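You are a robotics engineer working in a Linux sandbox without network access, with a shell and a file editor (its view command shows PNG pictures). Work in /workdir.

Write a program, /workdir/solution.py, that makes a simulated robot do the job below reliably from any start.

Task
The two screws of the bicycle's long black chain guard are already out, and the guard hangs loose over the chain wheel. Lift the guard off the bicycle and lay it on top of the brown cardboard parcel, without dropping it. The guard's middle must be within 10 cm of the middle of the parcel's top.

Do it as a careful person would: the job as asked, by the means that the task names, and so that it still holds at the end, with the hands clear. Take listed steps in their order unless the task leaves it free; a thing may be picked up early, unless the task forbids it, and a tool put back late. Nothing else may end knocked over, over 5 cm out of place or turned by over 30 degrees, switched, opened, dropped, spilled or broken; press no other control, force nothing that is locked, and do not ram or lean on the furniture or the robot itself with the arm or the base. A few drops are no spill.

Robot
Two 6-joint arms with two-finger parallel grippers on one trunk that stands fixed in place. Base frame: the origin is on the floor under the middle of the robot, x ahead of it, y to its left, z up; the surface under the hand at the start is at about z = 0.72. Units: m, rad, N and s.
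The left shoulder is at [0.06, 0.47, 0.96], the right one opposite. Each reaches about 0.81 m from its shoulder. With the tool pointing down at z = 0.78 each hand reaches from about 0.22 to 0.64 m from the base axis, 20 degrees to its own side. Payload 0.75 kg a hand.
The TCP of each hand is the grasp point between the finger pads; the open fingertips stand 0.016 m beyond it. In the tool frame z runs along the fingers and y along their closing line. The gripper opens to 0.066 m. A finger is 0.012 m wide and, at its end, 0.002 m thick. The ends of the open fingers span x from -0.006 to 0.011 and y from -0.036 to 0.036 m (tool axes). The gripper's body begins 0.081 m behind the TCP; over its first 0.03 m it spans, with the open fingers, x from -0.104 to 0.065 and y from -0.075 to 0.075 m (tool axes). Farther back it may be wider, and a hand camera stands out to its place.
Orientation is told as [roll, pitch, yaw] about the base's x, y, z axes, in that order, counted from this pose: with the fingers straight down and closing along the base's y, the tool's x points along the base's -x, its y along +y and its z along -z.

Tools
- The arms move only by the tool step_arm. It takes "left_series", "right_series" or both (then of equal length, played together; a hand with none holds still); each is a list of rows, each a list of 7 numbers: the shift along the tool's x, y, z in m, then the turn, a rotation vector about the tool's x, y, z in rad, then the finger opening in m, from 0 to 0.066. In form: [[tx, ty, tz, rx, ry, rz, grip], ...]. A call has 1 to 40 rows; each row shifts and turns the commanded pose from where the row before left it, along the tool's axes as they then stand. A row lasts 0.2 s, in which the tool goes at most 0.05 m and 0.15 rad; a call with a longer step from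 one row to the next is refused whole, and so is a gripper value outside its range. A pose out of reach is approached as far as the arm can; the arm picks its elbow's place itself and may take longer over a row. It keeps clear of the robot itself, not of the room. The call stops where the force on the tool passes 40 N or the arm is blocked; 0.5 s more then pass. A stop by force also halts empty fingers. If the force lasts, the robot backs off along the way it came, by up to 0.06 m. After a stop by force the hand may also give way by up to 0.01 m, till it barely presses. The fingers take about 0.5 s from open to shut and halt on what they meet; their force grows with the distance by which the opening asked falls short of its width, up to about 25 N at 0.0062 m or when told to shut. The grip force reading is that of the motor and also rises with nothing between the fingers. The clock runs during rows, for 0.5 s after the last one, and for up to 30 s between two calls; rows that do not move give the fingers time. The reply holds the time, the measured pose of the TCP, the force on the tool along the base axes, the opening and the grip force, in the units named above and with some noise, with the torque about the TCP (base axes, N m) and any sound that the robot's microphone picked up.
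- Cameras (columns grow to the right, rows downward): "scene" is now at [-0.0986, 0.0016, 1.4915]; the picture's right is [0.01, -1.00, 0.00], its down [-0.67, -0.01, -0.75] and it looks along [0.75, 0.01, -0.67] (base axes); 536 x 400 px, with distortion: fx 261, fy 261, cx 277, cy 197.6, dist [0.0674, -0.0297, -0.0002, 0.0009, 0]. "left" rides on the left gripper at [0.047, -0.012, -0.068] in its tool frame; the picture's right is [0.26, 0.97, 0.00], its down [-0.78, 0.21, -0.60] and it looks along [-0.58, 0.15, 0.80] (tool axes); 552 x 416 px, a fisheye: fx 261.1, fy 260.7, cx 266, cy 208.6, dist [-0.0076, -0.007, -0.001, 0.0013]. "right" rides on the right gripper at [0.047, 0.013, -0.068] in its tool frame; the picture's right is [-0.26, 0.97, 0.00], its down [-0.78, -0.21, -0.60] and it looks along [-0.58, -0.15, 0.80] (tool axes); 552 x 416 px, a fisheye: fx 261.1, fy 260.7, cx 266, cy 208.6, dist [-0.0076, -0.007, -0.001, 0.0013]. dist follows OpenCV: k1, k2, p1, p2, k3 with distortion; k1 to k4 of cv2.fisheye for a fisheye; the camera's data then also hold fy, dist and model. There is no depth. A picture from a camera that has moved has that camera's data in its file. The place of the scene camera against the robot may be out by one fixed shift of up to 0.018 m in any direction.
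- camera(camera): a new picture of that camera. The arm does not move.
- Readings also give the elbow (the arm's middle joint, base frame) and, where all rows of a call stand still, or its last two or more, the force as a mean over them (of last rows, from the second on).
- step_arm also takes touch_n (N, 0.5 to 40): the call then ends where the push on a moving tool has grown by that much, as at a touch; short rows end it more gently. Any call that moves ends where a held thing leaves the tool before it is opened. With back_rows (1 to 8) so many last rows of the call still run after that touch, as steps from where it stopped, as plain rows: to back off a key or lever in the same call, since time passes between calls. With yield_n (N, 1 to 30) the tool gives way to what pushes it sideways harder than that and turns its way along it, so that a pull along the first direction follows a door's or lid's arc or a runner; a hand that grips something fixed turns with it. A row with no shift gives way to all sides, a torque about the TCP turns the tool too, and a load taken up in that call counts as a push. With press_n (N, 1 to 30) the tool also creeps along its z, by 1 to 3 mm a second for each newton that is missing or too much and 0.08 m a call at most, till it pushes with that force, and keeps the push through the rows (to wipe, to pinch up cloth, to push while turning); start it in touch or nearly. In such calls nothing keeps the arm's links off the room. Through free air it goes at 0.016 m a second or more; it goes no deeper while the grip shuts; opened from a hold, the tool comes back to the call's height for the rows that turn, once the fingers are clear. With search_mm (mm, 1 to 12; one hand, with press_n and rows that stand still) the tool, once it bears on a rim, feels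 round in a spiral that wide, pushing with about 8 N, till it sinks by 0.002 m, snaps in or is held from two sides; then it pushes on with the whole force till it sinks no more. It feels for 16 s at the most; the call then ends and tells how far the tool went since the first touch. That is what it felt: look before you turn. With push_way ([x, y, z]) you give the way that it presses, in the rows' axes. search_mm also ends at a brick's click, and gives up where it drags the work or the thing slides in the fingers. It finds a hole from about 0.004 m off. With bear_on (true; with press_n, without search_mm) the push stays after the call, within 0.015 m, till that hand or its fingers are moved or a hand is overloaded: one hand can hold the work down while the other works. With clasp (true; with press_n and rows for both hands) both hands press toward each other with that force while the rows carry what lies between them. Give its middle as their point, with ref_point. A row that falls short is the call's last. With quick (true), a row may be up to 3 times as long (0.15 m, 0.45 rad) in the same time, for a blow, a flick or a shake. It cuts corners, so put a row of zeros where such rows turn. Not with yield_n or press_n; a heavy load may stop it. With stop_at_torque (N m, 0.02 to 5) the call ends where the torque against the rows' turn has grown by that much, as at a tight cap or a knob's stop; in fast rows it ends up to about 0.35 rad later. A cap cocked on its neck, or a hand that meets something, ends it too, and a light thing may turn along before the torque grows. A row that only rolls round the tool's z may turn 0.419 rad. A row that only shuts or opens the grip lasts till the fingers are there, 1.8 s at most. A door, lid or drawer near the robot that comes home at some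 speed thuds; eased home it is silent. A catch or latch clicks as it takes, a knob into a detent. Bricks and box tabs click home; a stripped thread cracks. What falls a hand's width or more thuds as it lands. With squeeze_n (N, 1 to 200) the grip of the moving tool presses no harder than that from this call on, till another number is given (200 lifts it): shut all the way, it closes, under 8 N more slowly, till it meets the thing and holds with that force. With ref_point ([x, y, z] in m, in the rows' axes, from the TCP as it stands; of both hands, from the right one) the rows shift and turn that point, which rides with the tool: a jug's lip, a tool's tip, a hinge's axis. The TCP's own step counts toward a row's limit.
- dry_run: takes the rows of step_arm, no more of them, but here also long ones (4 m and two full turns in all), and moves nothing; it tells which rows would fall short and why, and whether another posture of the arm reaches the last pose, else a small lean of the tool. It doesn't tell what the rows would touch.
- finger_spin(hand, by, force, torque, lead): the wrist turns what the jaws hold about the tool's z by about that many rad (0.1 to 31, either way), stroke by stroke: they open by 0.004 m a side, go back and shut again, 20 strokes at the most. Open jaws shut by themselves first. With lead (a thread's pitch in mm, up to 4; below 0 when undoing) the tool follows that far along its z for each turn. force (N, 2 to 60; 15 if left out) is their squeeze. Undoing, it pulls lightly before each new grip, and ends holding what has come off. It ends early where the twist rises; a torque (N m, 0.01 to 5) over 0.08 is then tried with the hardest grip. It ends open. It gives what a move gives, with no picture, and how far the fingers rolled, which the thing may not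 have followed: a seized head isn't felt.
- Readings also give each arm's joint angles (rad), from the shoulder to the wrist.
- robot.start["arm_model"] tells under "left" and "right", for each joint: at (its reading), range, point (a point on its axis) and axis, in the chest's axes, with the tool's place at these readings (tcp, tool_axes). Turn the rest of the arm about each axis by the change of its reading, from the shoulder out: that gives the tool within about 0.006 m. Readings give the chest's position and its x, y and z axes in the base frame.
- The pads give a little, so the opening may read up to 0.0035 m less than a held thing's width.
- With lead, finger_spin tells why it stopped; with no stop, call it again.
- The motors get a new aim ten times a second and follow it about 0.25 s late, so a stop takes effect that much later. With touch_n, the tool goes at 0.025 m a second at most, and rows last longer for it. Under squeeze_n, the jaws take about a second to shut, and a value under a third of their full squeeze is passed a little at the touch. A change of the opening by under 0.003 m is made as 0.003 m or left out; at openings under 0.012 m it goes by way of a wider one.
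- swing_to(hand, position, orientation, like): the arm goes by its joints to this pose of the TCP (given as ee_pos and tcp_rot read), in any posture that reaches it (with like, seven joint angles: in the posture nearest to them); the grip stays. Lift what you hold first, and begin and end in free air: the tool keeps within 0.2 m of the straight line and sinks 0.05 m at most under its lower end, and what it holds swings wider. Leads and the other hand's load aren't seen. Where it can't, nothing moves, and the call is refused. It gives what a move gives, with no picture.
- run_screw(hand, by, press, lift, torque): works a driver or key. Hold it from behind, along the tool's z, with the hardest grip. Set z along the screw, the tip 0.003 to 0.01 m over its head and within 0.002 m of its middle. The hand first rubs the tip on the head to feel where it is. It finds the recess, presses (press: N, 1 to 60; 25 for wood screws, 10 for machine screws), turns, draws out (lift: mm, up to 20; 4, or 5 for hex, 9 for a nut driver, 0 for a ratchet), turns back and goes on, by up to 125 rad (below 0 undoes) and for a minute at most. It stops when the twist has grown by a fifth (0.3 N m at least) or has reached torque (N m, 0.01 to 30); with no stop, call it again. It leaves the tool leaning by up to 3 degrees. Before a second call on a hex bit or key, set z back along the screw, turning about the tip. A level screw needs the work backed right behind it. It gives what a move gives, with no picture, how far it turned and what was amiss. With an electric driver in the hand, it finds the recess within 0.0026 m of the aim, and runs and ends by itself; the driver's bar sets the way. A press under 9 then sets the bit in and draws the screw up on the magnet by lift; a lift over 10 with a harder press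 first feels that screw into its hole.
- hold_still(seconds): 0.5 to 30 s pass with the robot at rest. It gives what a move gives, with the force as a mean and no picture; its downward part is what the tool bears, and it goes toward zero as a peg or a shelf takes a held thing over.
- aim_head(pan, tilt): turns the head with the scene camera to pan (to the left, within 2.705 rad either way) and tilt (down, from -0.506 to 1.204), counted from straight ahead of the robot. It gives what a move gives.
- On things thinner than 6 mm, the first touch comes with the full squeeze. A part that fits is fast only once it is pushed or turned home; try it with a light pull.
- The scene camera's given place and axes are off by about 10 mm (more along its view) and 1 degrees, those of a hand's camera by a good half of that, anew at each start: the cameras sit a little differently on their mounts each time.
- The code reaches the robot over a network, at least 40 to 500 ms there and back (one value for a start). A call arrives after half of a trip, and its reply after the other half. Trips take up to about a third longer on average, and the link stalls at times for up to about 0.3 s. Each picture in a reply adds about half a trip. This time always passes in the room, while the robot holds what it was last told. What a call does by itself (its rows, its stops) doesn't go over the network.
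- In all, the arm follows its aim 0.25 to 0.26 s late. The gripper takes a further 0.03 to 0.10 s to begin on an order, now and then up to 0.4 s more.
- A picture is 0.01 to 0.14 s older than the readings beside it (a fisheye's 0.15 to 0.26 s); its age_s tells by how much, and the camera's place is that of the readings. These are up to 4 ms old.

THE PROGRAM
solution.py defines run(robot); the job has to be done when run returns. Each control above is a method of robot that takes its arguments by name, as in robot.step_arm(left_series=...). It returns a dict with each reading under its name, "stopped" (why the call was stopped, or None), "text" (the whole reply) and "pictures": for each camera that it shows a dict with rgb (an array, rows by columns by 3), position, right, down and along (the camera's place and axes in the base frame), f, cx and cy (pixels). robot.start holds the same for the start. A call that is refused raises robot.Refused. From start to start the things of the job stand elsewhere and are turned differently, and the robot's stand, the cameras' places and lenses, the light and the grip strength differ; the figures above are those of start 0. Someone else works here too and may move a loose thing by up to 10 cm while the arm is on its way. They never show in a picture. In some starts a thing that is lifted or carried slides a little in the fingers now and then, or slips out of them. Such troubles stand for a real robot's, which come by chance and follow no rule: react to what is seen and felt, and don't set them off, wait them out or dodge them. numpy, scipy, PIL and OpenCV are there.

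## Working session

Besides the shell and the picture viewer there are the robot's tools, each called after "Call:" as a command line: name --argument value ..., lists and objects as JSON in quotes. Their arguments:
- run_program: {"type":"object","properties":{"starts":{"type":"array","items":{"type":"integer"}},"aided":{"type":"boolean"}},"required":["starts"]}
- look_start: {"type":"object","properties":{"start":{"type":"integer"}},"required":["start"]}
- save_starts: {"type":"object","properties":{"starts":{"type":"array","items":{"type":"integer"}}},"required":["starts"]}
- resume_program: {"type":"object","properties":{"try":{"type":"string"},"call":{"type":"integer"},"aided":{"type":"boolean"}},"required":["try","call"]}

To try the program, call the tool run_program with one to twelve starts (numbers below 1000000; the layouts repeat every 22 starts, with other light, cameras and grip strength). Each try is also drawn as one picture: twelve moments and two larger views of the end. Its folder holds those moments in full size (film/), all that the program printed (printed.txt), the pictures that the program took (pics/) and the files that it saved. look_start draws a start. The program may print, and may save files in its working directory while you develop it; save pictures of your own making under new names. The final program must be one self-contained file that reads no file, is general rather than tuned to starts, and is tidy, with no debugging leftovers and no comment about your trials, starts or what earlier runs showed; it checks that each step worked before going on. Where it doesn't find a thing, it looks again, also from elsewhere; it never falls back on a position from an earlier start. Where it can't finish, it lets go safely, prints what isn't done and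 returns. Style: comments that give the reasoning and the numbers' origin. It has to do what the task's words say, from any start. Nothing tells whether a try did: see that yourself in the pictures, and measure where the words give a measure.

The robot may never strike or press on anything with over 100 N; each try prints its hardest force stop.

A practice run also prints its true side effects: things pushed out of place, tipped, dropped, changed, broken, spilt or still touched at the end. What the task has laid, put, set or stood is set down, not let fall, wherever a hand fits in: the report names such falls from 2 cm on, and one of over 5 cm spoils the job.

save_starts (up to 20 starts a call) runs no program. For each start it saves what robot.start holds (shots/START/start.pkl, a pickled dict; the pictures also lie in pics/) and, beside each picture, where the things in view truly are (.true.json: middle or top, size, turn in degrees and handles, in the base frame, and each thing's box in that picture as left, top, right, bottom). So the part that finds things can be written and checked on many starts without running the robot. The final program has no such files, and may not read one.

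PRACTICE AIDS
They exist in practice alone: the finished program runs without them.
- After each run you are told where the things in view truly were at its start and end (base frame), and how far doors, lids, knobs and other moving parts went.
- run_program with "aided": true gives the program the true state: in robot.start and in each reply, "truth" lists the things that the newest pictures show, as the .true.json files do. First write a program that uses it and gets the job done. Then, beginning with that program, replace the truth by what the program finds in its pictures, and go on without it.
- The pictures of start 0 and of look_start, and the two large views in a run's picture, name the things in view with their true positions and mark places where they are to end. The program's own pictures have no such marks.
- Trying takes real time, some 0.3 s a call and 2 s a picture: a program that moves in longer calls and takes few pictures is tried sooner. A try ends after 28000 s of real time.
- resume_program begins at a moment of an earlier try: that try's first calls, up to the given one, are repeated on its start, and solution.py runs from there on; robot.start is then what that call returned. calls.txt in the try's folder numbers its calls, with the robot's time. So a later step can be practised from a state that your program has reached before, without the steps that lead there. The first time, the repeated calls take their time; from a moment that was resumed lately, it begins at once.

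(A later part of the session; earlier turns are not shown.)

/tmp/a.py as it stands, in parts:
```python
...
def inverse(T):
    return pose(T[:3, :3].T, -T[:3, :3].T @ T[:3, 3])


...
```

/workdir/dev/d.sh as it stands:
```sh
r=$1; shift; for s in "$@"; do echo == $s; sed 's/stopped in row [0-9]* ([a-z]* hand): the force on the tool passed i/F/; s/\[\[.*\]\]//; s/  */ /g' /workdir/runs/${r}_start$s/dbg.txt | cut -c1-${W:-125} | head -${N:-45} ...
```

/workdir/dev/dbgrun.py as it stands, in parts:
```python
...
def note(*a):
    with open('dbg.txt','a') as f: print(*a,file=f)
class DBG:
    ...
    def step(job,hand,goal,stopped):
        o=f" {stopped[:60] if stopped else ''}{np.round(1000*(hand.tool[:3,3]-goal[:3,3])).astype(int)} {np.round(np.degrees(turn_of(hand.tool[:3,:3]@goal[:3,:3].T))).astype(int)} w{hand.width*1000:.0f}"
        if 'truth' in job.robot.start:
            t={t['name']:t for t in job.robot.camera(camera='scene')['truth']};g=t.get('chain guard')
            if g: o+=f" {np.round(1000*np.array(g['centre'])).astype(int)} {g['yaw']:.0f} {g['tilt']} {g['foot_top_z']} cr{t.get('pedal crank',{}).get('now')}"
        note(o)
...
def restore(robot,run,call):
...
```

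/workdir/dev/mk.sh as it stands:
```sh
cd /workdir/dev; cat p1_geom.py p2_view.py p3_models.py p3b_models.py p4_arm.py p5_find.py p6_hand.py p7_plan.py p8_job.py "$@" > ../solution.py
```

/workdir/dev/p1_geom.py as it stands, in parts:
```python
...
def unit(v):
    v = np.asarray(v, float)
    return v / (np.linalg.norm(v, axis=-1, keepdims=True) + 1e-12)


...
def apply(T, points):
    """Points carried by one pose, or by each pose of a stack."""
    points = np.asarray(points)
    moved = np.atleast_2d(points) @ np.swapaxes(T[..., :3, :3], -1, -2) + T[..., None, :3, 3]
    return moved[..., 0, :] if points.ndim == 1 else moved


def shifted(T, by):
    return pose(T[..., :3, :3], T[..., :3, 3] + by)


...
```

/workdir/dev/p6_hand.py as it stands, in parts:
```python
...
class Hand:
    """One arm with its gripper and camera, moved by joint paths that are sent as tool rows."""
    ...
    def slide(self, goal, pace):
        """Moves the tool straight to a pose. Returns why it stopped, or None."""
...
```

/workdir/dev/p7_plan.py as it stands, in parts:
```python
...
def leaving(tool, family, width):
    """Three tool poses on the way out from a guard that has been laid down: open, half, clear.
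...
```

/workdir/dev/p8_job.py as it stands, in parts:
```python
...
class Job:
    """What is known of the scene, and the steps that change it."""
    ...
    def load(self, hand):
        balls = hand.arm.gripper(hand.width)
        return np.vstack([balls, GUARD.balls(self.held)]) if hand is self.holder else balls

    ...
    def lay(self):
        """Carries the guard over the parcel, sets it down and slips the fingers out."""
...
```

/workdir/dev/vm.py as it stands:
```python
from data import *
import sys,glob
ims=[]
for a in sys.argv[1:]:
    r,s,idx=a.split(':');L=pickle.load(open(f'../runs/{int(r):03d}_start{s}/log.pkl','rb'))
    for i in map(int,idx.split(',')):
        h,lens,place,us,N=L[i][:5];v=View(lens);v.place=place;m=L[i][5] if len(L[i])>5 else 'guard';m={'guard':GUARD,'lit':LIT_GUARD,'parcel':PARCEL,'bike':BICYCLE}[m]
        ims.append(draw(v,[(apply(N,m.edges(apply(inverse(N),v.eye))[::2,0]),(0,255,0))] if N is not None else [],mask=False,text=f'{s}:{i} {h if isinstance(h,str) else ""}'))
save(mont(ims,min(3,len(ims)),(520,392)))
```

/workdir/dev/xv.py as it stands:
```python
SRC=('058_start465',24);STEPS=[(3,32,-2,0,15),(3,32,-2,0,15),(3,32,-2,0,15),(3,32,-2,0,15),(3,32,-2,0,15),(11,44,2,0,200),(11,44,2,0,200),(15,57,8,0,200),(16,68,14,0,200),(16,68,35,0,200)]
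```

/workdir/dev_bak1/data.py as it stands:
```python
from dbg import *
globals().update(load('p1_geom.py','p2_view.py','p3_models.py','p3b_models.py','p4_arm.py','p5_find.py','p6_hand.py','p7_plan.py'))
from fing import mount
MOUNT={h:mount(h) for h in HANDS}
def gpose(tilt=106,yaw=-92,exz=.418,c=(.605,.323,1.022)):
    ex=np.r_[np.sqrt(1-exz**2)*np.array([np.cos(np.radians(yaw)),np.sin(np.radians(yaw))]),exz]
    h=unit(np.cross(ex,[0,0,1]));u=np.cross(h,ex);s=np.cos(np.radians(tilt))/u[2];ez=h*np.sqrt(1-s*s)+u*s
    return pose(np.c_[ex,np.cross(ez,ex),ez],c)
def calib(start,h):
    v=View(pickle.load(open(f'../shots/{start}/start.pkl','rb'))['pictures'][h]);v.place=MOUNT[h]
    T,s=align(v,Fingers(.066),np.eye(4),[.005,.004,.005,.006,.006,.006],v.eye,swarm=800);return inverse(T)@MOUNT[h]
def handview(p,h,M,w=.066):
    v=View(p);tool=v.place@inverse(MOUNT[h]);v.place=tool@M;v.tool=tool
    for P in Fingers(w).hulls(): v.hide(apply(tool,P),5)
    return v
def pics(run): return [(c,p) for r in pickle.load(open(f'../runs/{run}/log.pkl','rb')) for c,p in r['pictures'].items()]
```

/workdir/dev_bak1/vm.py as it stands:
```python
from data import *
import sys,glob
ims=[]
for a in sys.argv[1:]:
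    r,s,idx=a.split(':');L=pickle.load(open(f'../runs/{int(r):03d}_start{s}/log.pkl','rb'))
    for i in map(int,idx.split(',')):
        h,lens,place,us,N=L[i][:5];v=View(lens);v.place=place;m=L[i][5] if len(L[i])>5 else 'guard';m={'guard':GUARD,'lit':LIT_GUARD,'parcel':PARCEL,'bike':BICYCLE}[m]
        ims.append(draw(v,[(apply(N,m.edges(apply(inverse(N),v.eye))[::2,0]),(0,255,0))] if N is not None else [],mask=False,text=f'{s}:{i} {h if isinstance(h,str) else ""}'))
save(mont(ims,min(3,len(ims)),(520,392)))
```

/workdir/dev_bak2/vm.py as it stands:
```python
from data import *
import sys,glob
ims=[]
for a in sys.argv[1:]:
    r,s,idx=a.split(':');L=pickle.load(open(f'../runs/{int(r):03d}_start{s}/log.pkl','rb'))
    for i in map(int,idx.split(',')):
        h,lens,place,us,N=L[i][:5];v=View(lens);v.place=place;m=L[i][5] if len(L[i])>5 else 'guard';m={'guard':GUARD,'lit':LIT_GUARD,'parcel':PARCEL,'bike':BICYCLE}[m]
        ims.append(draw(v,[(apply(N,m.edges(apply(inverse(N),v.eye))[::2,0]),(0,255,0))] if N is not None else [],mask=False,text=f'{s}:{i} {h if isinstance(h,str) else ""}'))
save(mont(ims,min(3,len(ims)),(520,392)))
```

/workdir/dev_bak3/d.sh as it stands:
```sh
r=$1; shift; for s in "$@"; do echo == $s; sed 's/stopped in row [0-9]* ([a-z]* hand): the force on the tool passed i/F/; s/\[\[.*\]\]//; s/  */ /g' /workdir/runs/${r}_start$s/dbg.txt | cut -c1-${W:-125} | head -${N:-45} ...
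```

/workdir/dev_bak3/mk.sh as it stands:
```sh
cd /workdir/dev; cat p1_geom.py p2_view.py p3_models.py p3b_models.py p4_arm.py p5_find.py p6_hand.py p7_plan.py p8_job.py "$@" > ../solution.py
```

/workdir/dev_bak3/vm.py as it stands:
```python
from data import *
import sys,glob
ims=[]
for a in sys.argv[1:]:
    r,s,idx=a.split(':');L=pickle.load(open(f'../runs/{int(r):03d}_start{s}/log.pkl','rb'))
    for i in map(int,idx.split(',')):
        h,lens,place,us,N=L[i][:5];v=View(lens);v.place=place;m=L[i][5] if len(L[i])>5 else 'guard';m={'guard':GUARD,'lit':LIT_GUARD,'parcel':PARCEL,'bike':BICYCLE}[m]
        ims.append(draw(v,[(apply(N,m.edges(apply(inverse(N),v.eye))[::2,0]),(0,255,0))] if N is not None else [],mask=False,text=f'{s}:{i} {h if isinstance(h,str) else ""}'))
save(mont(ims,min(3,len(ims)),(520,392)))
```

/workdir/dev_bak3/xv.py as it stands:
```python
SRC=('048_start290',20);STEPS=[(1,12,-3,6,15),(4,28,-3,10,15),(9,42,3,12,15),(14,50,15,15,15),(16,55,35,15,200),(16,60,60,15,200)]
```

Call:
run_program --starts '[500,501,503,504,505,509,519]'

```text
start 500: the program ran to its end; ended at 202 s after 122 calls; force stops 0; side effects: none; picture: runs/068_start500/film.png
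truly, at the start (base frame, m): chain guard middle [0.555, 0.273, 1.022], turned -92.0 degrees; parcel middle [0.385, 0.05, 0.795], turned -116.0 degrees; rear guard bracket middle [0.549, 0.387, 1.11], turned to 0.0 degrees (shut 0.0, open 0.0); front wheel middle [0.572, -0.471, 1.063], turned to -0.6 degrees (shut 0.0, open 360.0); stand catch middle [0.53, 0.681, 1.092], turned to -0.0 degrees (shut 0.0, open 90.0); rear sprocket middle [0.565, 0.647, 1.112], turned to -2.3 degrees (shut 0.0, open 360.0); right pedal middle [0.462, 0.282, 0.942], turned to 0.0 degrees (shut 0.0, open 360.0); rear wheel middle [0.612, 0.647, 1.112], turned to 0.0 degrees (shut 0.0, open 360.0); rear brake stirrup middle [0.609, 0.292, 1.053], slid to -0.0 (shut 0.0, open 0.004); front brake stirrup middle [0.589, -0.298, 1.407], slid to -0.0 (shut 0.0, open 0.004); flat screwdriver middle [0.356, -0.524, 0.731], turned -30.0 degrees; bicycle middle [0.612, 0.374, 1.34], turned -90.0 degrees; bicycle stand middle [0.611, 0.63, 0.887], turned to -0.0 degrees (shut 0.0, open 72.0)
truly, at the end (base frame, m): chain guard middle [0.555, 0.273, 1.021], turned -92.0 degrees; parcel middle [0.385, 0.05, 0.795], turned -116.0 degrees; rear guard bracket middle [0.549, 0.387, 1.11], turned to -0.0 degrees (shut 0.0, open 0.0); front wheel middle [0.571, -0.471, 1.062], turned to -0.6 degrees (shut 0.0, open 360.0); rear sprocket middle [0.565, 0.647, 1.112], turned to -6.4 degrees (shut 0.0, open 360.0); right pedal middle [0.462, 0.278, 0.938], turned to 0.0 degrees (shut 0.0, open 360.0); rear wheel middle [0.612, 0.647, 1.112], turned to -0.0 degrees (shut 0.0, open 360.0); rear brake stirrup middle [0.609, 0.292, 1.053], slid to -0.0 (shut 0.0, open 0.004); flat screwdriver middle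 [0.356, -0.524, 0.731], turned -30.0 degrees; bicycle middle [0.612, 0.374, 1.34], turned -90.0 degrees; bicycle stand middle [0.611, 0.63, 0.887], turned to -0.0 degrees (shut 0.0, open 72.0)
truly, parts that move: rear guard bracket turns from 0 (shut) to 0 (open) degrees: 0 at the start, 0 to 0 on the way, -0 at the end; front wheel turns from 0 (shut) to 360 (open) degrees: -0.6 at the start, -0.6 to -0.6 on the way, -0.6 at the end; stand catch turns from 0 (shut) to 90 (open) degrees: -0 at the start, -0 to -0 on the way, -0 at the end; rear sprocket turns from 0 (shut) to 360 (open) degrees: -2.3 at the start, -6.4 to -2.3 on the way, -6.4 at the end; right pedal turns from 0 (shut) to 360 (open) degrees: 0 at the start, 0 to 0 on the way, 0 at the end; rear wheel turns from 0 (shut) to 360 (open) degrees: 0 at the start, 0 to 0 on the way, -0 at the end; rear brake stirrup slides from 0 (shut) to 4 (open) mm: -0 at the start, -0 to -0 on the way, -0 at the end; front brake stirrup slides from 0 (shut) to 4 (open) mm: -0 at the start, -0 to -0 on the way, -0 at the end
Setback: the guard has left the hand
Setback: the guard has left the hand
Setback: the fingers missed the guard
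Setback: the guard has left the hand
Not done: the guard was not seen lying on the parcel.

start 501: the program ran to its end; ended at 149 s after 73 calls; force stops 0; side effects: none; picture: runs/068_start501/film.png
truly, at the start (base frame, m): chain guard middle [0.655, 0.173, 1.022], turned -92.0 degrees; parcel middle [0.558, -0.226, 0.795], turned 41.0 degrees; stand catch middle [0.63, 0.581, 1.092], turned to -0.0 degrees (shut 0.0, open 90.0); rear sprocket middle [0.665, 0.547, 1.112], turned to -2.3 degrees (shut 0.0, open 360.0); front wheel middle [0.672, -0.571, 1.063], turned to -0.6 degrees (shut 0.0, open 360.0); rear guard bracket middle [0.649, 0.287, 1.11], turned to 0.0 degrees (shut 0.0, open 0.0); rear wheel middle [0.712, 0.547, 1.112], turned to 0.0 degrees (shut 0.0, open 360.0); right pedal middle [0.562, 0.182, 0.942], turned to 0.0 degrees (shut 0.0, open 360.0)
truly, at the end (base frame, m): chain guard middle [0.582, -0.212, 0.885], turned 148.0 degrees; parcel middle [0.558, -0.226, 0.795], turned 41.0 degrees; front wheel middle [0.672, -0.571, 1.062], turned to -0.6 degrees (shut 0.0, open 360.0); rear guard bracket middle [0.649, 0.287, 1.11], turned to -0.0 degrees (shut 0.0, open 0.0); rear wheel middle [0.712, 0.547, 1.112], turned to 0.0 degrees (shut 0.0, open 360.0)
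truly, parts that move: stand catch turns from 0 (shut) to 90 (open) degrees: -0 at the start, -0 to -0 on the way, -0 at the end; rear sprocket turns from 0 (shut) to 360 (open) degrees: -2.3 at the start, -4.5 to -2.3 on the way, -4.4 at the end; front wheel turns from 0 (shut) to 360 (open) degrees: -0.6 at the start, -0.6 to -0.6 on the way, -0.6 at the end; rear guard bracket turns from 0 (shut) to 0 (open) degrees: 0 at the start, 0 to 0 on the way, -0 at the end; rear wheel turns from 0 (shut) to 360 (open) degrees: 0 at the start, 0 to 0 on the way, 0 at the end; right pedal turns from 0 (shut) to 360 (open) degrees: 0 at the start, 0 to 0 on the way, 0 at the end; rear brake stirrup slides from 0 (shut) to 4 (open) mm: -0 at the start, -0 to -0 on the way, -0 at the end; bicycle stand turns from 0 (shut) to 72 (open) degrees: -0 at the start, -0 to -0 on the way, -0 at the end
The guard lies on the parcel.

start 503: the program ran to its end; ended at 227 s after 108 calls; force stops 0; side effects: none; picture: runs/068_start503/film.png
truly, at the start (base frame, m): chain guard middle [0.605, 0.073, 1.022], turned -92.0 degrees; parcel middle [0.477, -0.249, 0.795], turned -102.0 degrees; stand catch middle [0.58, 0.481, 1.092], turned to -0.0 degrees (shut 0.0, open 90.0); rear sprocket middle [0.615, 0.447, 1.112], turned to -2.3 degrees (shut 0.0, open 360.0); rear wheel middle [0.662, 0.447, 1.112], turned to 0.0 degrees (shut 0.0, open 360.0); front wheel middle [0.622, -0.671, 1.063], turned to -0.6 degrees (shut 0.0, open 360.0); rear guard bracket middle [0.599, 0.187, 1.11], turned to 0.0 degrees (shut 0.0, open 0.0); front brake stirrup middle [0.639, -0.498, 1.407], slid to -0.0 (shut 0.0, open 0.004); long brake rod middle [0.639, -0.235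, 1.269], slid to -0.0 (shut -0.001, open 0.005); upper bell crank middle [0.64, -0.375, 1.423], turned to -0.0 degrees (shut -3.0, open 15.0)
truly, at the end (base frame, m): chain guard middle [0.482, -0.255, 0.885], turned 90.0 degrees; parcel middle [0.477, -0.249, 0.795], turned -102.0 degrees; rear sprocket middle [0.614, 0.447, 1.112], turned to -3.2 degrees (shut 0.0, open 360.0); rear wheel middle [0.661, 0.447, 1.112], turned to 0.0 degrees (shut 0.0, open 360.0); front wheel middle [0.621, -0.671, 1.062], turned to -0.6 degrees (shut 0.0, open 360.0); front brake stirrup middle [0.638, -0.498, 1.406], slid to -0.0 (shut 0.0, open 0.004); rear guard bracket middle [0.599, 0.187, 1.11], turned to -0.0 degrees (shut 0.0, open 0.0); long brake rod middle [0.638, -0.235, 1.269], slid to -0.0 (shut -0.001, open 0.005); upper bell crank middle [0.639, -0.375, 1.423], turned to -0.0 degrees (shut -3.0, open 15.0)
truly, parts that move: stand catch turns from 0 (shut) to 90 (open) degrees: -0 at the start, -0 to -0 on the way, -0 at the end; rear sprocket turns from 0 (shut) to 360 (open) degrees: -2.3 at the start, -3.3 to -2.3 on the way, -3.2 at the end; rear wheel turns from 0 (shut) to 360 (open) degrees: 0 at the start, 0 to 0 on the way, 0 at the end; front wheel turns from 0 (shut) to 360 (open) degrees: -0.6 at the start, -0.6 to -0.6 on the way, -0.6 at the end; rear guard bracket turns from 0 (shut) to 0 (open) degrees: 0 at the start, 0 to 0 on the way, -0 at the end; front brake stirrup slides from 0 (shut) to 4 (open) mm: -0 at the start, -0 to -0 on the way, -0 at the end; long brake rod slides from -1 (shut) to 5 (open) mm: -0 at the start, -0 to -0 on the way, -0 at the end; upper bell crank turns from -3 (shut) to 15 (open) degrees: -0 at the start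, -0 to -0 on the way, -0 at the end
Setback: the guard is not where the hand expected it
The guard lies on the parcel.

start 504: the program ran to its end; ended at 191 s after 79 calls; force stops 3, the hardest at 40 N; side effects: none; picture: runs/068_start504/film.png
truly, at the start (base frame, m): chain guard middle [0.705, 0.223, 1.022], turned -92.0 degrees; parcel middle [0.552, -0.071, 0.795], turned -156.0 degrees; stand catch middle [0.68, 0.631, 1.092], turned to -0.0 degrees (shut 0.0, open 90.0); rear guard bracket middle [0.699, 0.337, 1.11], turned to 0.0 degrees (shut 0.0, open 0.0); rear sprocket middle [0.715, 0.597, 1.112], turned to -2.3 degrees (shut 0.0, open 360.0); front wheel middle [0.722, -0.521, 1.063], turned to -0.6 degrees (shut 0.0, open 360.0); right pedal middle [0.612, 0.232, 0.942], turned to 0.0 degrees (shut 0.0, open 360.0)
truly, at the end (base frame, m): chain guard middle [0.542, -0.067, 0.885], turned 168.0 degrees; parcel middle [0.552, -0.071, 0.795], turned -156.0 degrees; stand catch middle [0.68, 0.631, 1.092], turned to -0.0 degrees (shut 0.0, open 90.0); rear guard bracket middle [0.699, 0.337, 1.11], turned to -0.0 degrees (shut 0.0, open 0.0); front wheel middle [0.721, -0.521, 1.062], turned to -0.6 degrees (shut 0.0, open 360.0); rear sprocket middle [0.715, 0.597, 1.112], turned to -54.5 degrees (shut 0.0, open 360.0)
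truly, parts that move: stand catch turns from 0 (shut) to 90 (open) degrees: -0 at the start, -0 to -0 on the way, -0 at the end; rear guard bracket turns from 0 (shut) to 0 (open) degrees: 0 at the start, 0 to 0 on the way, -0 at the end; rear sprocket turns from 0 (shut) to 360 (open) degrees: -2.3 at the start, -54.5 to -2.3 on the way, -54.5 at the end; front wheel turns from 0 (shut) to 360 (open) degrees: -0.6 at the start, -0.6 to -0.6 on the way, -0.6 at the end; right pedal turns from 0 (shut) to 360 (open) degrees: 0 at the start, 0 to 0 on the way, 0 at the end; rear brake stirrup slides from 0 (shut) to 4 (open) mm: -0 at the start, -0 to -0 on the way, -0 at the end; rear wheel turns from 0 (shut) to 360 (open) degrees: 0 at the start, 0 to 0 on the way, 0 at the end; pedal crank turns from 0 (shut) to 360 (open) degrees: -1 at the start, -22.7 to -1 on the way, -22.7 at the end
The guard lies on the parcel.

start 505: the program ran to its end; ended at 251 s after 120 calls; force stops 1, the hardest at 40 N; side effects: none; picture: runs/068_start505/film.png
truly, at the start (base frame, m): chain guard middle [0.555, 0.273, 1.022], turned -92.0 degrees; parcel middle [0.385, 0.036, 0.795], turned -44.0 degrees; rear guard bracket middle [0.549, 0.387, 1.11], turned to 0.0 degrees (shut 0.0, open 0.0); front wheel middle [0.572, -0.471, 1.063], turned to -0.6 degrees (shut 0.0, open 360.0); stand catch middle [0.53, 0.681, 1.092], turned to -0.0 degrees (shut 0.0, open 90.0); rear sprocket middle [0.565, 0.647, 1.112], turned to -2.3 degrees (shut 0.0, open 360.0); right pedal middle [0.462, 0.282, 0.942], turned to 0.0 degrees (shut 0.0, open 360.0); rear wheel middle [0.612, 0.647, 1.112], turned to 0.0 degrees (shut 0.0, open 360.0); rear brake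 stirrup middle [0.609, 0.292, 1.053], slid to -0.0 (shut 0.0, open 0.004); front brake stirrup middle [0.589, -0.298, 1.407], slid to -0.0 (shut 0.0, open 0.004); flat screwdriver middle [0.356, -0.524, 0.731], turned -30.0 degrees; bicycle middle [0.612, 0.374, 1.34], turned -90.0 degrees; bicycle stand middle [0.611, 0.63, 0.887], turned to -0.0 degrees (shut 0.0, open 72.0)
truly, at the end (base frame, m): chain guard middle [0.345, 0.059, 0.885], turned 113.0 degrees; parcel middle [0.385, 0.036, 0.795], turned -44.0 degrees; rear guard bracket middle [0.55, 0.387, 1.11], turned to -0.0 degrees (shut 0.0, open 0.0); front wheel middle [0.572, -0.471, 1.063], turned to -0.6 degrees (shut 0.0, open 360.0); rear sprocket middle [0.565, 0.647, 1.113], turned to -3.6 degrees (shut 0.0, open 360.0); right pedal middle [0.462, 0.281, 0.941], turned to 0.0 degrees (shut 0.0, open 360.0); rear wheel middle [0.612, 0.647, 1.112], turned to 0.0 degrees (shut 0.0, open 360.0); rear brake stirrup middle [0.61, 0.292, 1.053], slid to -0.0 (shut 0.0, open 0.004); flat screwdriver middle [0.356, -0.524, 0.731], turned -30.0 degrees; bicycle middle [0.613, 0.374, 1.34], turned -90.0 degrees; bicycle stand middle [0.611, 0.63, 0.887], turned to -0.0 degrees (shut 0.0, open 72.0)
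truly, parts that move: rear guard bracket turns from 0 (shut) to 0 (open) degrees: 0 at the start, 0 to 0 on the way, -0 at the end; front wheel turns from 0 (shut) to 360 (open) degrees: -0.6 at the start, -0.6 to -0.6 on the way, -0.6 at the end; stand catch turns from 0 (shut) to 90 (open) degrees: -0 at the start, -0 to -0 on the way, -0 at the end; rear sprocket turns from 0 (shut) to 360 (open) degrees: -2.3 at the start, -3.6 to -2.3 on the way, -3.6 at the end; right pedal turns from 0 (shut) to 360 (open) degrees: 0 at the start, 0 to 0 on the way, 0 at the end; rear wheel turns from 0 (shut) to 360 (open) degrees: 0 at the start, 0 to 0 on the way, 0 at the end; rear brake stirrup slides from 0 (shut) to 4 (open) mm: -0 at the start, -0 to -0 on the way, -0 at the end; front brake stirrup slides from 0 (shut) to 4 (open) mm: -0 at the start, -0 to -0 on the way, -0 at the end
The guard lies on the parcel.

start 509: the program ran to its end; ended at 153 s after 76 calls; force stops 1, the hardest at 40 N; side effects: none; picture: runs/068_start509/film.png
truly, at the start (base frame, m): chain guard middle [0.705, 0.223, 1.022], turned -92.0 degrees; parcel middle [0.534, -0.097, 0.795], turned 102.0 degrees; stand catch middle [0.68, 0.631, 1.092], turned to -0.0 degrees (shut 0.0, open 90.0); rear guard bracket middle [0.699, 0.337, 1.11], turned to 0.0 degrees (shut 0.0, open 0.0); front wheel middle [0.722, -0.521, 1.063], turned to -0.6 degrees (shut 0.0, open 360.0); rear sprocket middle [0.715, 0.597, 1.112], turned to -2.3 degrees (shut 0.0, open 360.0); right pedal middle [0.612, 0.232, 0.942], turned to 0.0 degrees (shut 0.0, open 360.0)
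truly, at the end (base frame, m): chain guard middle [0.543, -0.101, 0.885], turned 128.0 degrees; parcel middle [0.534, -0.097, 0.795], turned 102.0 degrees; stand catch middle [0.68, 0.631, 1.092], turned to -0.0 degrees (shut 0.0, open 90.0); rear guard bracket middle [0.699, 0.337, 1.11], turned to -0.0 degrees (shut 0.0, open 0.0); front wheel middle [0.722, -0.521, 1.062], turned to -0.6 degrees (shut 0.0, open 360.0); rear sprocket middle [0.715, 0.597, 1.112], turned to -3.4 degrees (shut 0.0, open 360.0)
truly, parts that move: stand catch turns from 0 (shut) to 90 (open) degrees: -0 at the start, -0 to -0 on the way, -0 at the end; rear guard bracket turns from 0 (shut) to 0 (open) degrees: 0 at the start, 0 to 0 on the way, -0 at the end; front wheel turns from 0 (shut) to 360 (open) degrees: -0.6 at the start, -0.6 to -0.6 on the way, -0.6 at the end; rear sprocket turns from 0 (shut) to 360 (open) degrees: -2.3 at the start, -3.5 to -2.3 on the way, -3.4 at the end; right pedal turns from 0 (shut) to 360 (open) degrees: 0 at the start, 0 to 0 on the way, 0 at the end; rear brake stirrup slides from 0 (shut) to 4 (open) mm: -0 at the start, -0 to -0 on the way, -0 at the end; rear wheel turns from 0 (shut) to 360 (open) degrees: 0 at the start, 0 to 0 on the way, 0 at the end; pedal crank turns from 0 (shut) to 360 (open) degrees: -1 at the start, -1.4 to -1 on the way, -1.4 at the end
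The guard lies on the parcel.

start 519: the program ran to its end; ended at 153 s after 76 calls; force stops 1, the hardest at 40 N; side effects: none; picture: runs/068_start519/film.png
truly, at the start (base frame, m): chain guard middle [0.705, 0.223, 1.022], turned -92.0 degrees; parcel middle [0.526, -0.08, 0.795], turned -2.0 degrees; stand catch middle [0.68, 0.631, 1.092], turned to -0.0 degrees (shut 0.0, open 90.0); rear guard bracket middle [0.699, 0.337, 1.11], turned to 0.0 degrees (shut 0.0, open 0.0); front wheel middle [0.722, -0.521, 1.063], turned to -0.6 degrees (shut 0.0, open 360.0); rear sprocket middle [0.715, 0.597, 1.112], turned to -2.3 degrees (shut 0.0, open 360.0); right pedal middle [0.612, 0.232, 0.942], turned to 0.0 degrees (shut 0.0, open 360.0)
truly, at the end (base frame, m): chain guard middle [0.552, -0.068, 0.885], turned 140.0 degrees; parcel middle [0.526, -0.08, 0.795], turned -2.0 degrees; stand catch middle [0.68, 0.631, 1.092], turned to -0.0 degrees (shut 0.0, open 90.0); rear guard bracket middle [0.699, 0.338, 1.11], turned to -0.0 degrees (shut 0.0, open 0.0); front wheel middle [0.722, -0.521, 1.062], turned to -0.6 degrees (shut 0.0, open 360.0); rear sprocket middle [0.715, 0.597, 1.112], turned to -3.4 degrees (shut 0.0, open 360.0)
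truly, parts that move: stand catch turns from 0 (shut) to 90 (open) degrees: -0 at the start, -0 to -0 on the way, -0 at the end; rear guard bracket turns from 0 (shut) to 0 (open) degrees: 0 at the start, 0 to 0 on the way, -0 at the end; front wheel turns from 0 (shut) to 360 (open) degrees: -0.6 at the start, -0.6 to -0.6 on the way, -0.6 at the end; rear sprocket turns from 0 (shut) to 360 (open) degrees: -2.3 at the start, -3.4 to -2.3 on the way, -3.4 at the end; right pedal turns from 0 (shut) to 360 (open) degrees: 0 at the start, 0 to 0 on the way, 0 at the end; rear brake stirrup slides from 0 (shut) to 4 (open) mm: -0 at the start, -0 to -0 on the way, -0 at the end; rear wheel turns from 0 (shut) to 360 (open) degrees: 0 at the start, 0 to 0 on the way, 0 at the end; pedal crank turns from 0 (shut) to 360 (open) degrees: -1 at the start, -1.4 to -1 on the way, -1.4 at the end
The guard lies on the parcel.
```

```bash
cd /workdir/dev; N=42 W=110 sh d.sh 068 500;  N=24 W=110 sh d.sh 068 503 505
```

```text
== 500
[0] survey [ 567 297 1022] [396 71] s2.00 z-0.29 cr221
pick left E 39 [1.9 2.6 1.7 2.7 2.8 1.8 3.2]
[1] see 0.86 28,98,88
[2] see 0.88 51,106,103
[3] see 0.76 48,95,27
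[4] see 0.72 44,67,14
#21 grip
 ! t36 n8 row 6 : the held thing left the tool; e41 p[ 519 251 1100] q[0.49, 0.05, 1.56, -0.16, 0.79, -0.87] f
 stopped in row 6 (left hand): the held thing left the tool; [ -4 -3 -21] [0 2 0] w14
 [ 1 0 -1] [1 0 0] w0
 [-1 1 -2] [0 0 0] w0
 [-1 0 0] [0 0 0] w0
 [0 0 0] [0 0 0] w0
 [-1 0 2] [0 0 0] w0
#29 lay
SETBACK the guard has left the hand
[5] survey [ 550 279 1034] [381 51] s2.00 z-0.29 cr221
pick left E 40 [2.2 1.7 2.5 2.6 1.7 2.8]
[6] see 0.84 49,110,102
[7] see 0.79 46,95,29
[8] see 0.72 43,67,14
#53 grip
 ! t86 n8 row 5 : the held thing left the tool; e37 p[ 517 253 1099] q[0.46, 0.02, 1.62, -0.06, 0.71, -0.92] f
 stopped in row 5 (left hand): the held thing left the tool; [ -4 -3 -23] [0 2 0] w11
 [ 1 2 -2] [0 0 0] w0
 [ 0 0 -1] [0 0 0] w0
 [ 0 -1 0] [0 0 0] w0
 [-1 -1 2] [0 0 0] w0
 [1 1 2] [0 0 0] w0
#61 lay
SETBACK the guard has left the hand
[9] survey [ 548 280 1032] [378 52] s2.00 z-0.29 cr221
pick left E 37 [2.2 1.8 2.5 2.6 1.7 2.8]
[10] see 0.86 56,104,103
[11] see 0.72 56,93,27
[12] see 0.76 45,66,14
#86 grip
SETBACK the fingers missed the guard
[13] survey [ 548 278 1034] [377 50] s2.00 z-0.29 cr221
pick left E 37 [2.2 1.8 2.5 2.6 1.7 2.8]
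[14] see 0.82 57,108,104
[15] see 0.79 56,93,28
== 503
[0] survey [ 619 66 1031] [ 480 -259] s2.00 z-0.29 cr221
pick left E 46 [3.5 3.7 3.8 3.9]
[1] see 0.84 20,88,97
[2] see 0.84 14,106,104
[3] see 0.80 26,95,25
[4] see 0.77 36,66,13
#22 grip
 [ -2 -3 -10] [1 1 0] w36
 [-1 -3 -9] [ 1 0 -1] w35
 [2 2 9] [-2 0 1] w31
 [ 2 3 -1] [0 0 0] w31
 [2 1 4] [0 0 0] w31
 [-1 0 3] [0 0 0] w31
#31 lay
[5] hold 0.66 45,61,-0 z19,-98,5
[6] parcel 1.00 [ 0.479 -0.245 0.87 ] tilt0
cost inf
#35 hand_over
meet 2.2 5 
[7] hold 0.79 46,62,1 z20,-98,-2
[8] see 0.68 -0,-78,143
[9] see 0.72 10,-153,28
[10] see 0.84 6,16,157
[11] see 0.41 8,-106,115
== 505
[0] survey [ 588 293 1001] [385 49] s2.00 z-0.28 cr221
pick left E 39 [1.7 2.2 1.6 2. 2. 1.7]
[1] see 0.82 22,94,81
[2] see 0.86 52,115,100
[3] see 0.79 48,96,27
[4] see 0.78 44,66,14
#25 grip
 [-1 -2 -7] [ 1 1 -1] w36
 [1 2 8] [-1 -1 1] w31
 [1 1 1] [0 0 0] w31
 [ 0 0 -1] [0 0 0] w31
 [ 0 -1 4] [0 0 0] w31
 [0 0 3] [-1 0 0] w31
#34 lay
[5] hold 0.86 44,56,1 z-14,-99,2
[6] parcel 1.00 [0.359 0.032 0.87 ] tilt0
cost 2.4
place c2.4 at[ 0 0 -1] roll35 yaw-12
[7] parcel 1.00 [0.363 0.03 0.87 ] tilt0
[8] hold 0.86 44,56,1 z-14,-99,1
place c1.6 at[ 0 20 1] roll40 yaw-12
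 [ 1 -1 -1] [0 0 0] w30
 [2 0 2] [ 0 -1 0] w66
 [1 2 3] [0 0 0] w66
```

```bash
cd /workdir/dev; N=60 W=110 sh d.sh 068 503 | tail -n +26 | head -22;  N=60 W=130 sh d.sh 068 505 | tail -n +26; python3 vm.py 68:500:3,4,8 68:500:12 68:505:4 68:503:8
```

```text
SETBACK the guard is not where the hand expected it
#57 lay
[12] hold 0.75 48,63,2 z21,-98,-3
[13] parcel 1.00 [ 0.48 -0.249 0.87 ] tilt0
cost inf
#61 hand_over
meet 2.1 4 
[14] hold 0.91 49,63,2 z19,-98,-4
[15] see 0.83 38,-62,136
[16] see 0.91 18,-96,157
[17] see 0.90 30,-103,111
[18] see 0.69 25,-50,41
[19] hold 0.55 28,-3,14 z0,100,1
cost 1.6
place c1.6 at[ 0 -20 42] roll140 yaw12
[20] parcel 1.00 [ 0.485 -0.239 0.87 ] tilt0
[21] hold 1.00 29,2,15 z-1,100,-4
place c1.1 at[ 0 -20 46] roll130 yaw12
 [3 0 7] [ 0 -1 0] w3
 [-1 0 -3] [0 0 0] w40
 [1 1 1] [0 0 0] w40
[22] left 0.76 31,-17,12
[9] left 0.94 44,48,19
gap 0.004
 [-2 -4 -1] [0 0 0] w66
 [3 2 3] [0 0 0] w66
[10] left 0.93 43,48,19
gap 0.004
 [-3 -3 -2] [0 0 0] w66
 [3 4 3] [0 0 0] w66
[11] left 0.93 44,48,19
gap 0.004
 [-3 -4 -1] [0 0 0] w66
 [3 4 1] [0 0 0] w66
[12] left 0.92 43,47,19
gap 0.004
 [0 0 0] [0 0 0] w66
[13] survey [323 -38 875] [360 32] s1.33 z-0.99 cr221
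pick left F 96 [2.6]
[14] see 0.77 80,91,-98
[15] see 0.80 77,101,-118
[16] see 0.87 63,59,-62
#97 lay
[17] hold 0.56 56,54,-9 z-20,1,98
[18] parcel 1.00 [0.359 0.033 0.87 ] tilt0
cost 0.6
place c0.6 at[ 0 0 15] roll180 yaw-24
 ! t207 n10 row 4 F e118 p[396 -8 944] q[0.93, 0.76, 0.8, 0.08, 1.4, -0.04] f[-20 27 -11]
[19] parcel 1.00 [0.36 0.032 0.87 ] tilt0
[20] hold 0.56 56,54,-9 z-20,1,98
place c0.4 at[ 0 0 15] roll180 yaw-24
 [ 0 0 -1] [0 0 0] w3
 [ 0 0 -1] [0 0 0] w34
 [0 0 0] [0 0 0] w34
[21] left 0.86 60,63,-40
gap 0.021
 [0 0 0] [0 0 0] w34
[22] survey [322 59 890] [360 32] s1.76 z-1.00 cr221
```

View /workdir/pics/a.jpg

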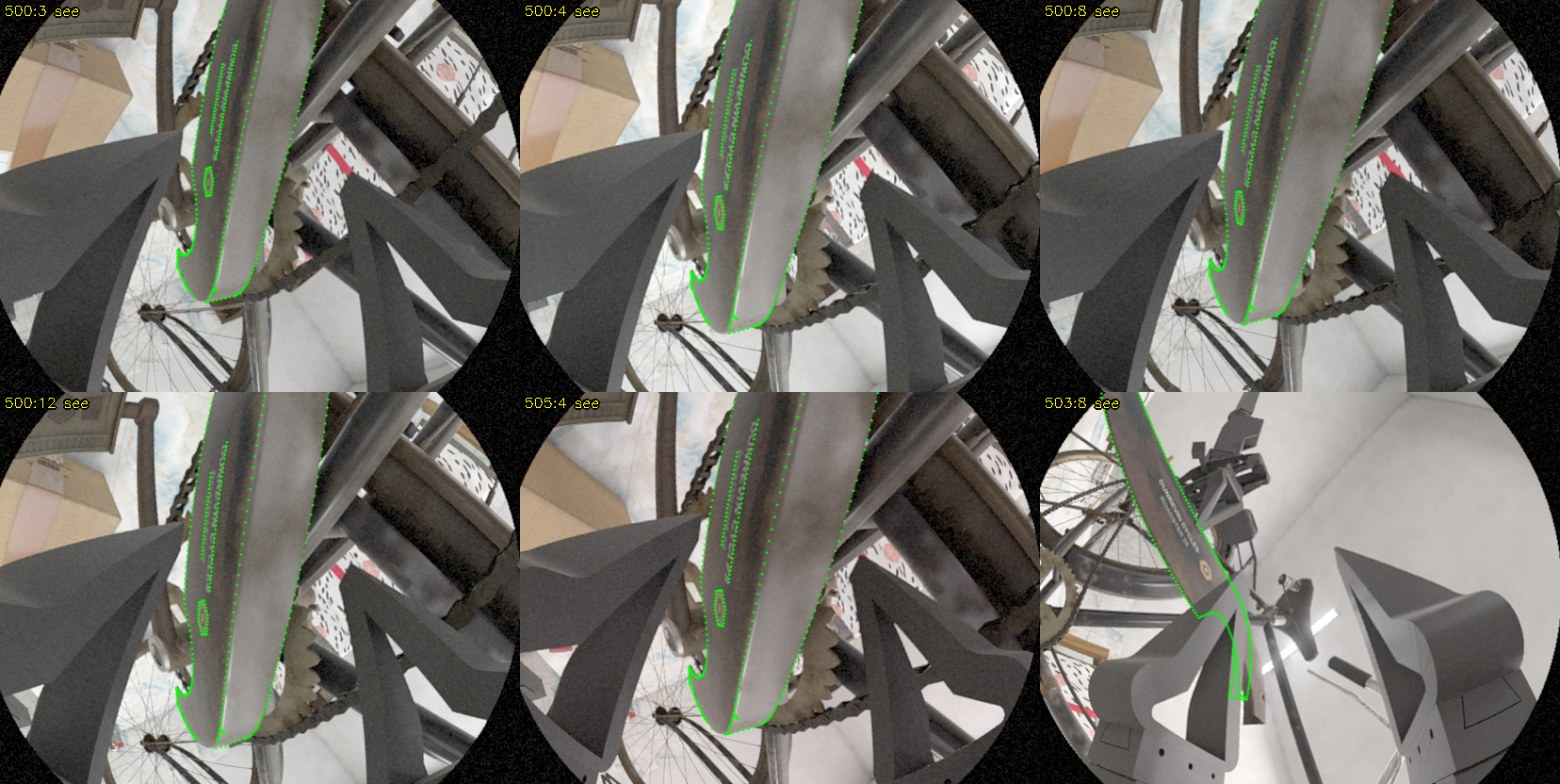

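```bash
cd /workdir/dev; sed -n '17,24p' ../runs/068_start500/calls.txt | cut -c1-200; ls ../runs/068_start500 | head; python3 vm.py 68:505:8,9,12 68:503:9,10,11
```

```text
17 25.2 s camera
18 28.0 s step_arm
19 29.1 s hold_still
20 29.1 s camera
21 31.7 s step_arm
22 33.7 s step_arm
23 35.8 s step_arm
24 37.2 s step_arm
calls.txt
dbg.txt
film
film.png
log.pkl
pics
printed.txt
snaps.pkl
solution.py
```

View /workdir/pics/a.jpg

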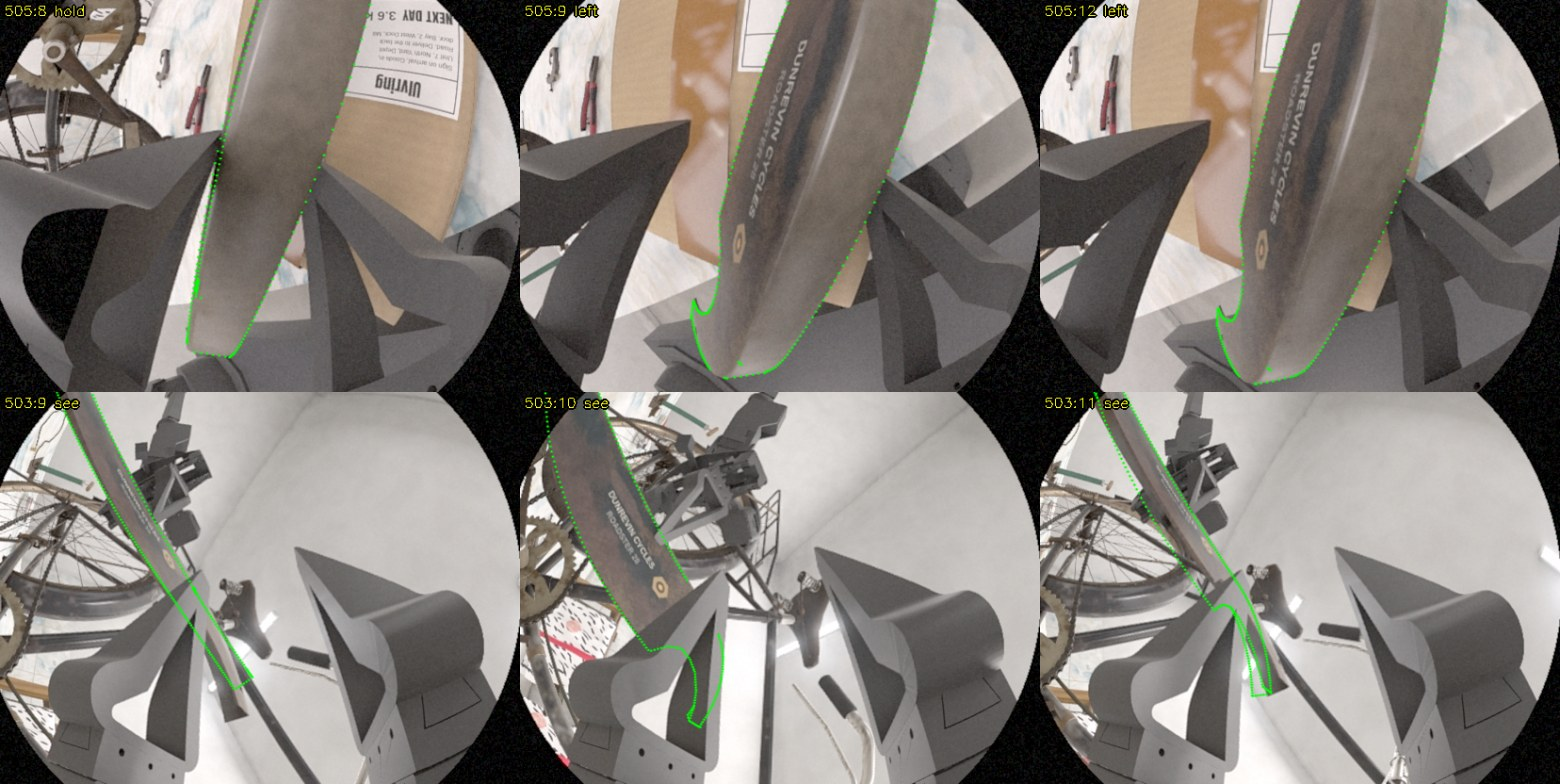

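```bash
cd /workdir/dev; grep -n '#' ../runs/068_start505/dbg.txt | head -3; cat > rim.py <<'E'
from data import *
import sys
for a in sys.argv[1:]:
    r,s=a.split(':');L=pickle.load(open(f'../runs/{int(r):03d}_start{s}/log.pkl','rb'));S=pickle.load(open(f'../runs/{int(r):03d}_start{s}/snaps.pkl','rb'))
    M=S[0]['hands'][0]['mount']
    for i,l in enumerate(L):
        if l[0] in('left','hold'):
            T=l[2]@inverse(M);N=l[4];G=inverse(T)@N;p=apply(G,np.c_[np.linspace(-.02,.1,121),np.full(121,.0555),np.full(121,-.0145)]);p=p[np.abs(p[:,0]-.003).argmin()]
            print(a,i,l[0],'rim in tool',np.round(1000*p),'roll',round(np.degrees(np.arccos(N[2,2]))),'tool',round(np.degrees(np.arccos(abs(T[2,1])))),'tipz',np.round(apply(T,[[.003,.033,.017],[.003,-.033,.017]])[:,2].min(),3),'belly z',np.round(apply(N,[[.094,-.0204,.0155],[-.1,.0053,.0155]])[:,2],3))
E
python3 rim.py 68:505 62:484 63:484 | head -16
```

```text
7:#25 grip
14:#34 lay
45:#97 lay
68:505 5 hold rim in tool [ 3. 16.  1.] roll 129 tool 52 tipz 1.109 belly z [1.104 1.041]
68:505 8 hold rim in tool [ 3. 15.  1.] roll 35 tool 34 tipz 0.922 belly z [0.927 0.939]
68:505 9 left rim in tool [ 3. 34.  4.] roll 46 tool 63 tipz 0.888 belly z [0.872 0.869]
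68:505 10 left rim in tool [ 3. 34.  4.] roll 46 tool 63 tipz 0.888 belly z [0.872 0.869]
68:505 11 left rim in tool [ 3. 34.  4.] roll 46 tool 63 tipz 0.888 belly z [0.873 0.869]
68:505 12 left rim in tool [ 3. 34.  4.] roll 44 tool 63 tipz 0.886 belly z [0.873 0.869]
68:505 17 hold rim in tool [ 3.  2. -7.] roll 175 tool 86 tipz 0.922 belly z [0.925 0.916]
68:505 20 hold rim in tool [ 3.  2. -7.] roll 179 tool 90 tipz 0.927 belly z [0.922 0.92 ]
68:505 21 left rim in tool [ 3. -3. 26.] roll 170 tool 89 tipz 0.926 belly z [0.877 0.874]
62:484 0 hold rim in tool [ 3. 16.  1.] roll 126 tool 51 tipz 1.107 belly z [1.095 1.044]
62:484 3 hold rim in tool [ 3. 15.  1.] roll 37 tool 39 tipz 0.924 belly z [0.926 0.94 ]
62:484 4 left rim in tool [ 3. 36.  3.] roll 61 tool 48 tipz 0.879 belly z [0.838 0.855]
62:484 5 left rim in tool [ 3. 36.  2.] roll 61 tool 48 tipz 0.88 belly z [0.839 0.857]
62:484 6 left rim in tool [ 3. 17. 62.] roll 81 tool 48 tipz 0.88 belly z [0.809 0.792]
63:484 0 hold rim in tool [ 3. 16.  1.] roll 126 tool 51 tipz 1.107 belly z [1.095 1.044]
63:484 3 hold rim in tool [ 3. 15.  1.] roll 42 tool 43 tipz 0.932 belly z [0.927 0.944]
```

```bash
cd /workdir/dev; cat > x4.py <<'E'
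def run(robot):
    j,_=restore(robot,*SRC)
    def let_go(self,hand):
        self.guard, self.holder, hand.opening = hand.tool @ self.held, None, self.family.release
        opened,tipped,out = leaving(hand.tool, self.family, hand.width);d=unit(out[:3,3]-tipped[:3,3]);side=np.cross(Z,d)
        def go(tag,T,pace=Hand.SLOW):
            s=hand.slide(T,pace);note(tag,end='') if 0 else None;DBG.step(self,hand,T,s or tag+' ')
        go('open',opened);go('tip',tipped);go('out',out);go('out2',shifted(out,.015*d));go('in',tipped)
        go('down',shifted(tipped,-.02*Z));go('out',shifted(out,-.02*Z));go('in',tipped)
        go('fast',shifted(tipped,.04*d),.045)
    Job.let_go=let_go
    j.lay()
E
echo "SRC=('068_start505',34)" > xv.py; sh mk.sh dbgrun.py x4.py xv.py
```

```text
(no output)
```

Call:
resume_program --try "runs/068_start505" --call 34 --aided true

```text
start 505: the program ran to its end; ended at 117 s after 32 calls; force stops 0; side effects: none; picture: runs/069_start505/film.png
truly, at the start (base frame, m): chain guard middle [0.555, 0.273, 1.022], turned -92.0 degrees; parcel middle [0.385, 0.036, 0.795], turned -44.0 degrees; rear guard bracket middle [0.549, 0.387, 1.11], turned to 0.0 degrees (shut 0.0, open 0.0); front wheel middle [0.572, -0.471, 1.063], turned to -0.6 degrees (shut 0.0, open 360.0); stand catch middle [0.53, 0.681, 1.092], turned to -0.0 degrees (shut 0.0, open 90.0); rear sprocket middle [0.565, 0.647, 1.112], turned to -2.3 degrees (shut 0.0, open 360.0); right pedal middle [0.462, 0.282, 0.942], turned to 0.0 degrees (shut 0.0, open 360.0); rear wheel middle [0.612, 0.647, 1.112], turned to 0.0 degrees (shut 0.0, open 360.0); rear brake stirrup middle [0.609, 0.292, 1.053], slid to -0.0 (shut 0.0, open 0.004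); front brake stirrup middle [0.589, -0.298, 1.407], slid to -0.0 (shut 0.0, open 0.004); flat screwdriver middle [0.356, -0.524, 0.731], turned -30.0 degrees; bicycle middle [0.612, 0.374, 1.34], turned -90.0 degrees; bicycle stand middle [0.611, 0.63, 0.887], turned to -0.0 degrees (shut 0.0, open 72.0)
truly, at the end (base frame, m): chain guard middle [0.357, 0.016, 0.866], turned 126.0 degrees; parcel middle [0.385, 0.036, 0.795], turned -44.0 degrees; front wheel middle [0.572, -0.471, 1.063], turned to -0.6 degrees (shut 0.0, open 360.0); right pedal middle [0.462, 0.281, 0.941], turned to 0.0 degrees (shut 0.0, open 360.0); front guard bracket middle [0.558, 0.05, 1.087], turned to 0.0 degrees (shut 0.0, open 0.0); lower bell crank middle [0.588, 0.084, 1.101], turned to -0.0 degrees (shut -1.0, open 5.0); pedal crank middle [0.599, 0.147, 1.058], turned to -1.5 degrees (shut 0.0, open 360.0); flat screwdriver middle [0.356, -0.524, 0.731], turned -30.0 degrees
truly, parts that move: rear guard bracket turns from 0 (shut) to 0 (open) degrees: 0 at the start, 0 to 0 on the way, -0 at the end; front wheel turns from 0 (shut) to 360 (open) degrees: -0.6 at the start, -0.6 to -0.6 on the way, -0.6 at the end; stand catch turns from 0 (shut) to 90 (open) degrees: -0 at the start, -0 to -0 on the way, -0 at the end; rear sprocket turns from 0 (shut) to 360 (open) degrees: -2.3 at the start, -3.6 to -2.3 on the way, -3.6 at the end; right pedal turns from 0 (shut) to 360 (open) degrees: 0 at the start, 0 to 0 on the way, 0 at the end; rear wheel turns from 0 (shut) to 360 (open) degrees: 0 at the start, 0 to 0 on the way, 0 at the end; rear brake stirrup slides from 0 (shut) to 4 (open) mm: -0 at the start, -0 to -0 on the way, -0 at the end; front brake stirrup slides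 from 0 (shut) to 4 (open) mm: -0 at the start, -0 to -0 on the way, -0 at the end
```

```bash
cd /workdir/runs/069_start505; tail -n +8 dbg.txt | sed 's/  */ /g'
```

```text
place c1.6 at[ 0 20 1] roll40 yaw-12
 [ 0 0 -1] [0 0 0] w30 [347 8 874] 125 38 [0.826, 0.923] cr-1.5
 open [-1 0 -4] [0 0 0] w66 [346 8 867] 124 38 [0.806, 0.929] cr-1.5
 tip [1 1 0] [0 0 0] w66 [350 11 869] 123 44 [0.798, 0.939] cr-1.5
 out [1 3 2] [0 0 0] w66 [330 1 869] 125 45 [0.797, 0.941] cr-1.5
 out2 [0 0 1] [0 0 0] w66 [316 -7 869] 128 44 [0.798, 0.94] cr-1.5
 in [-4 -5 -1] [0 0 0] w66 [346 10 868] 127 42 [0.799, 0.937] cr-1.5
 down [1 0 5] [0 0 0] w66 [355 16 864] 126 31 [0.806, 0.922] cr-1.5
 out [8 6 5] [ 0 -1 1] w65 [357 16 865] 126 21 [0.831, 0.899] cr-1.5
 in [-5 -3 -6] [0 0 0] w66 [357 16 866] 126 21 [0.832, 0.9] cr-1.5
 fast [0 2 1] [0 0 0] w66 [357 16 866] 126 21 [0.832, 0.9] cr-1.5
```

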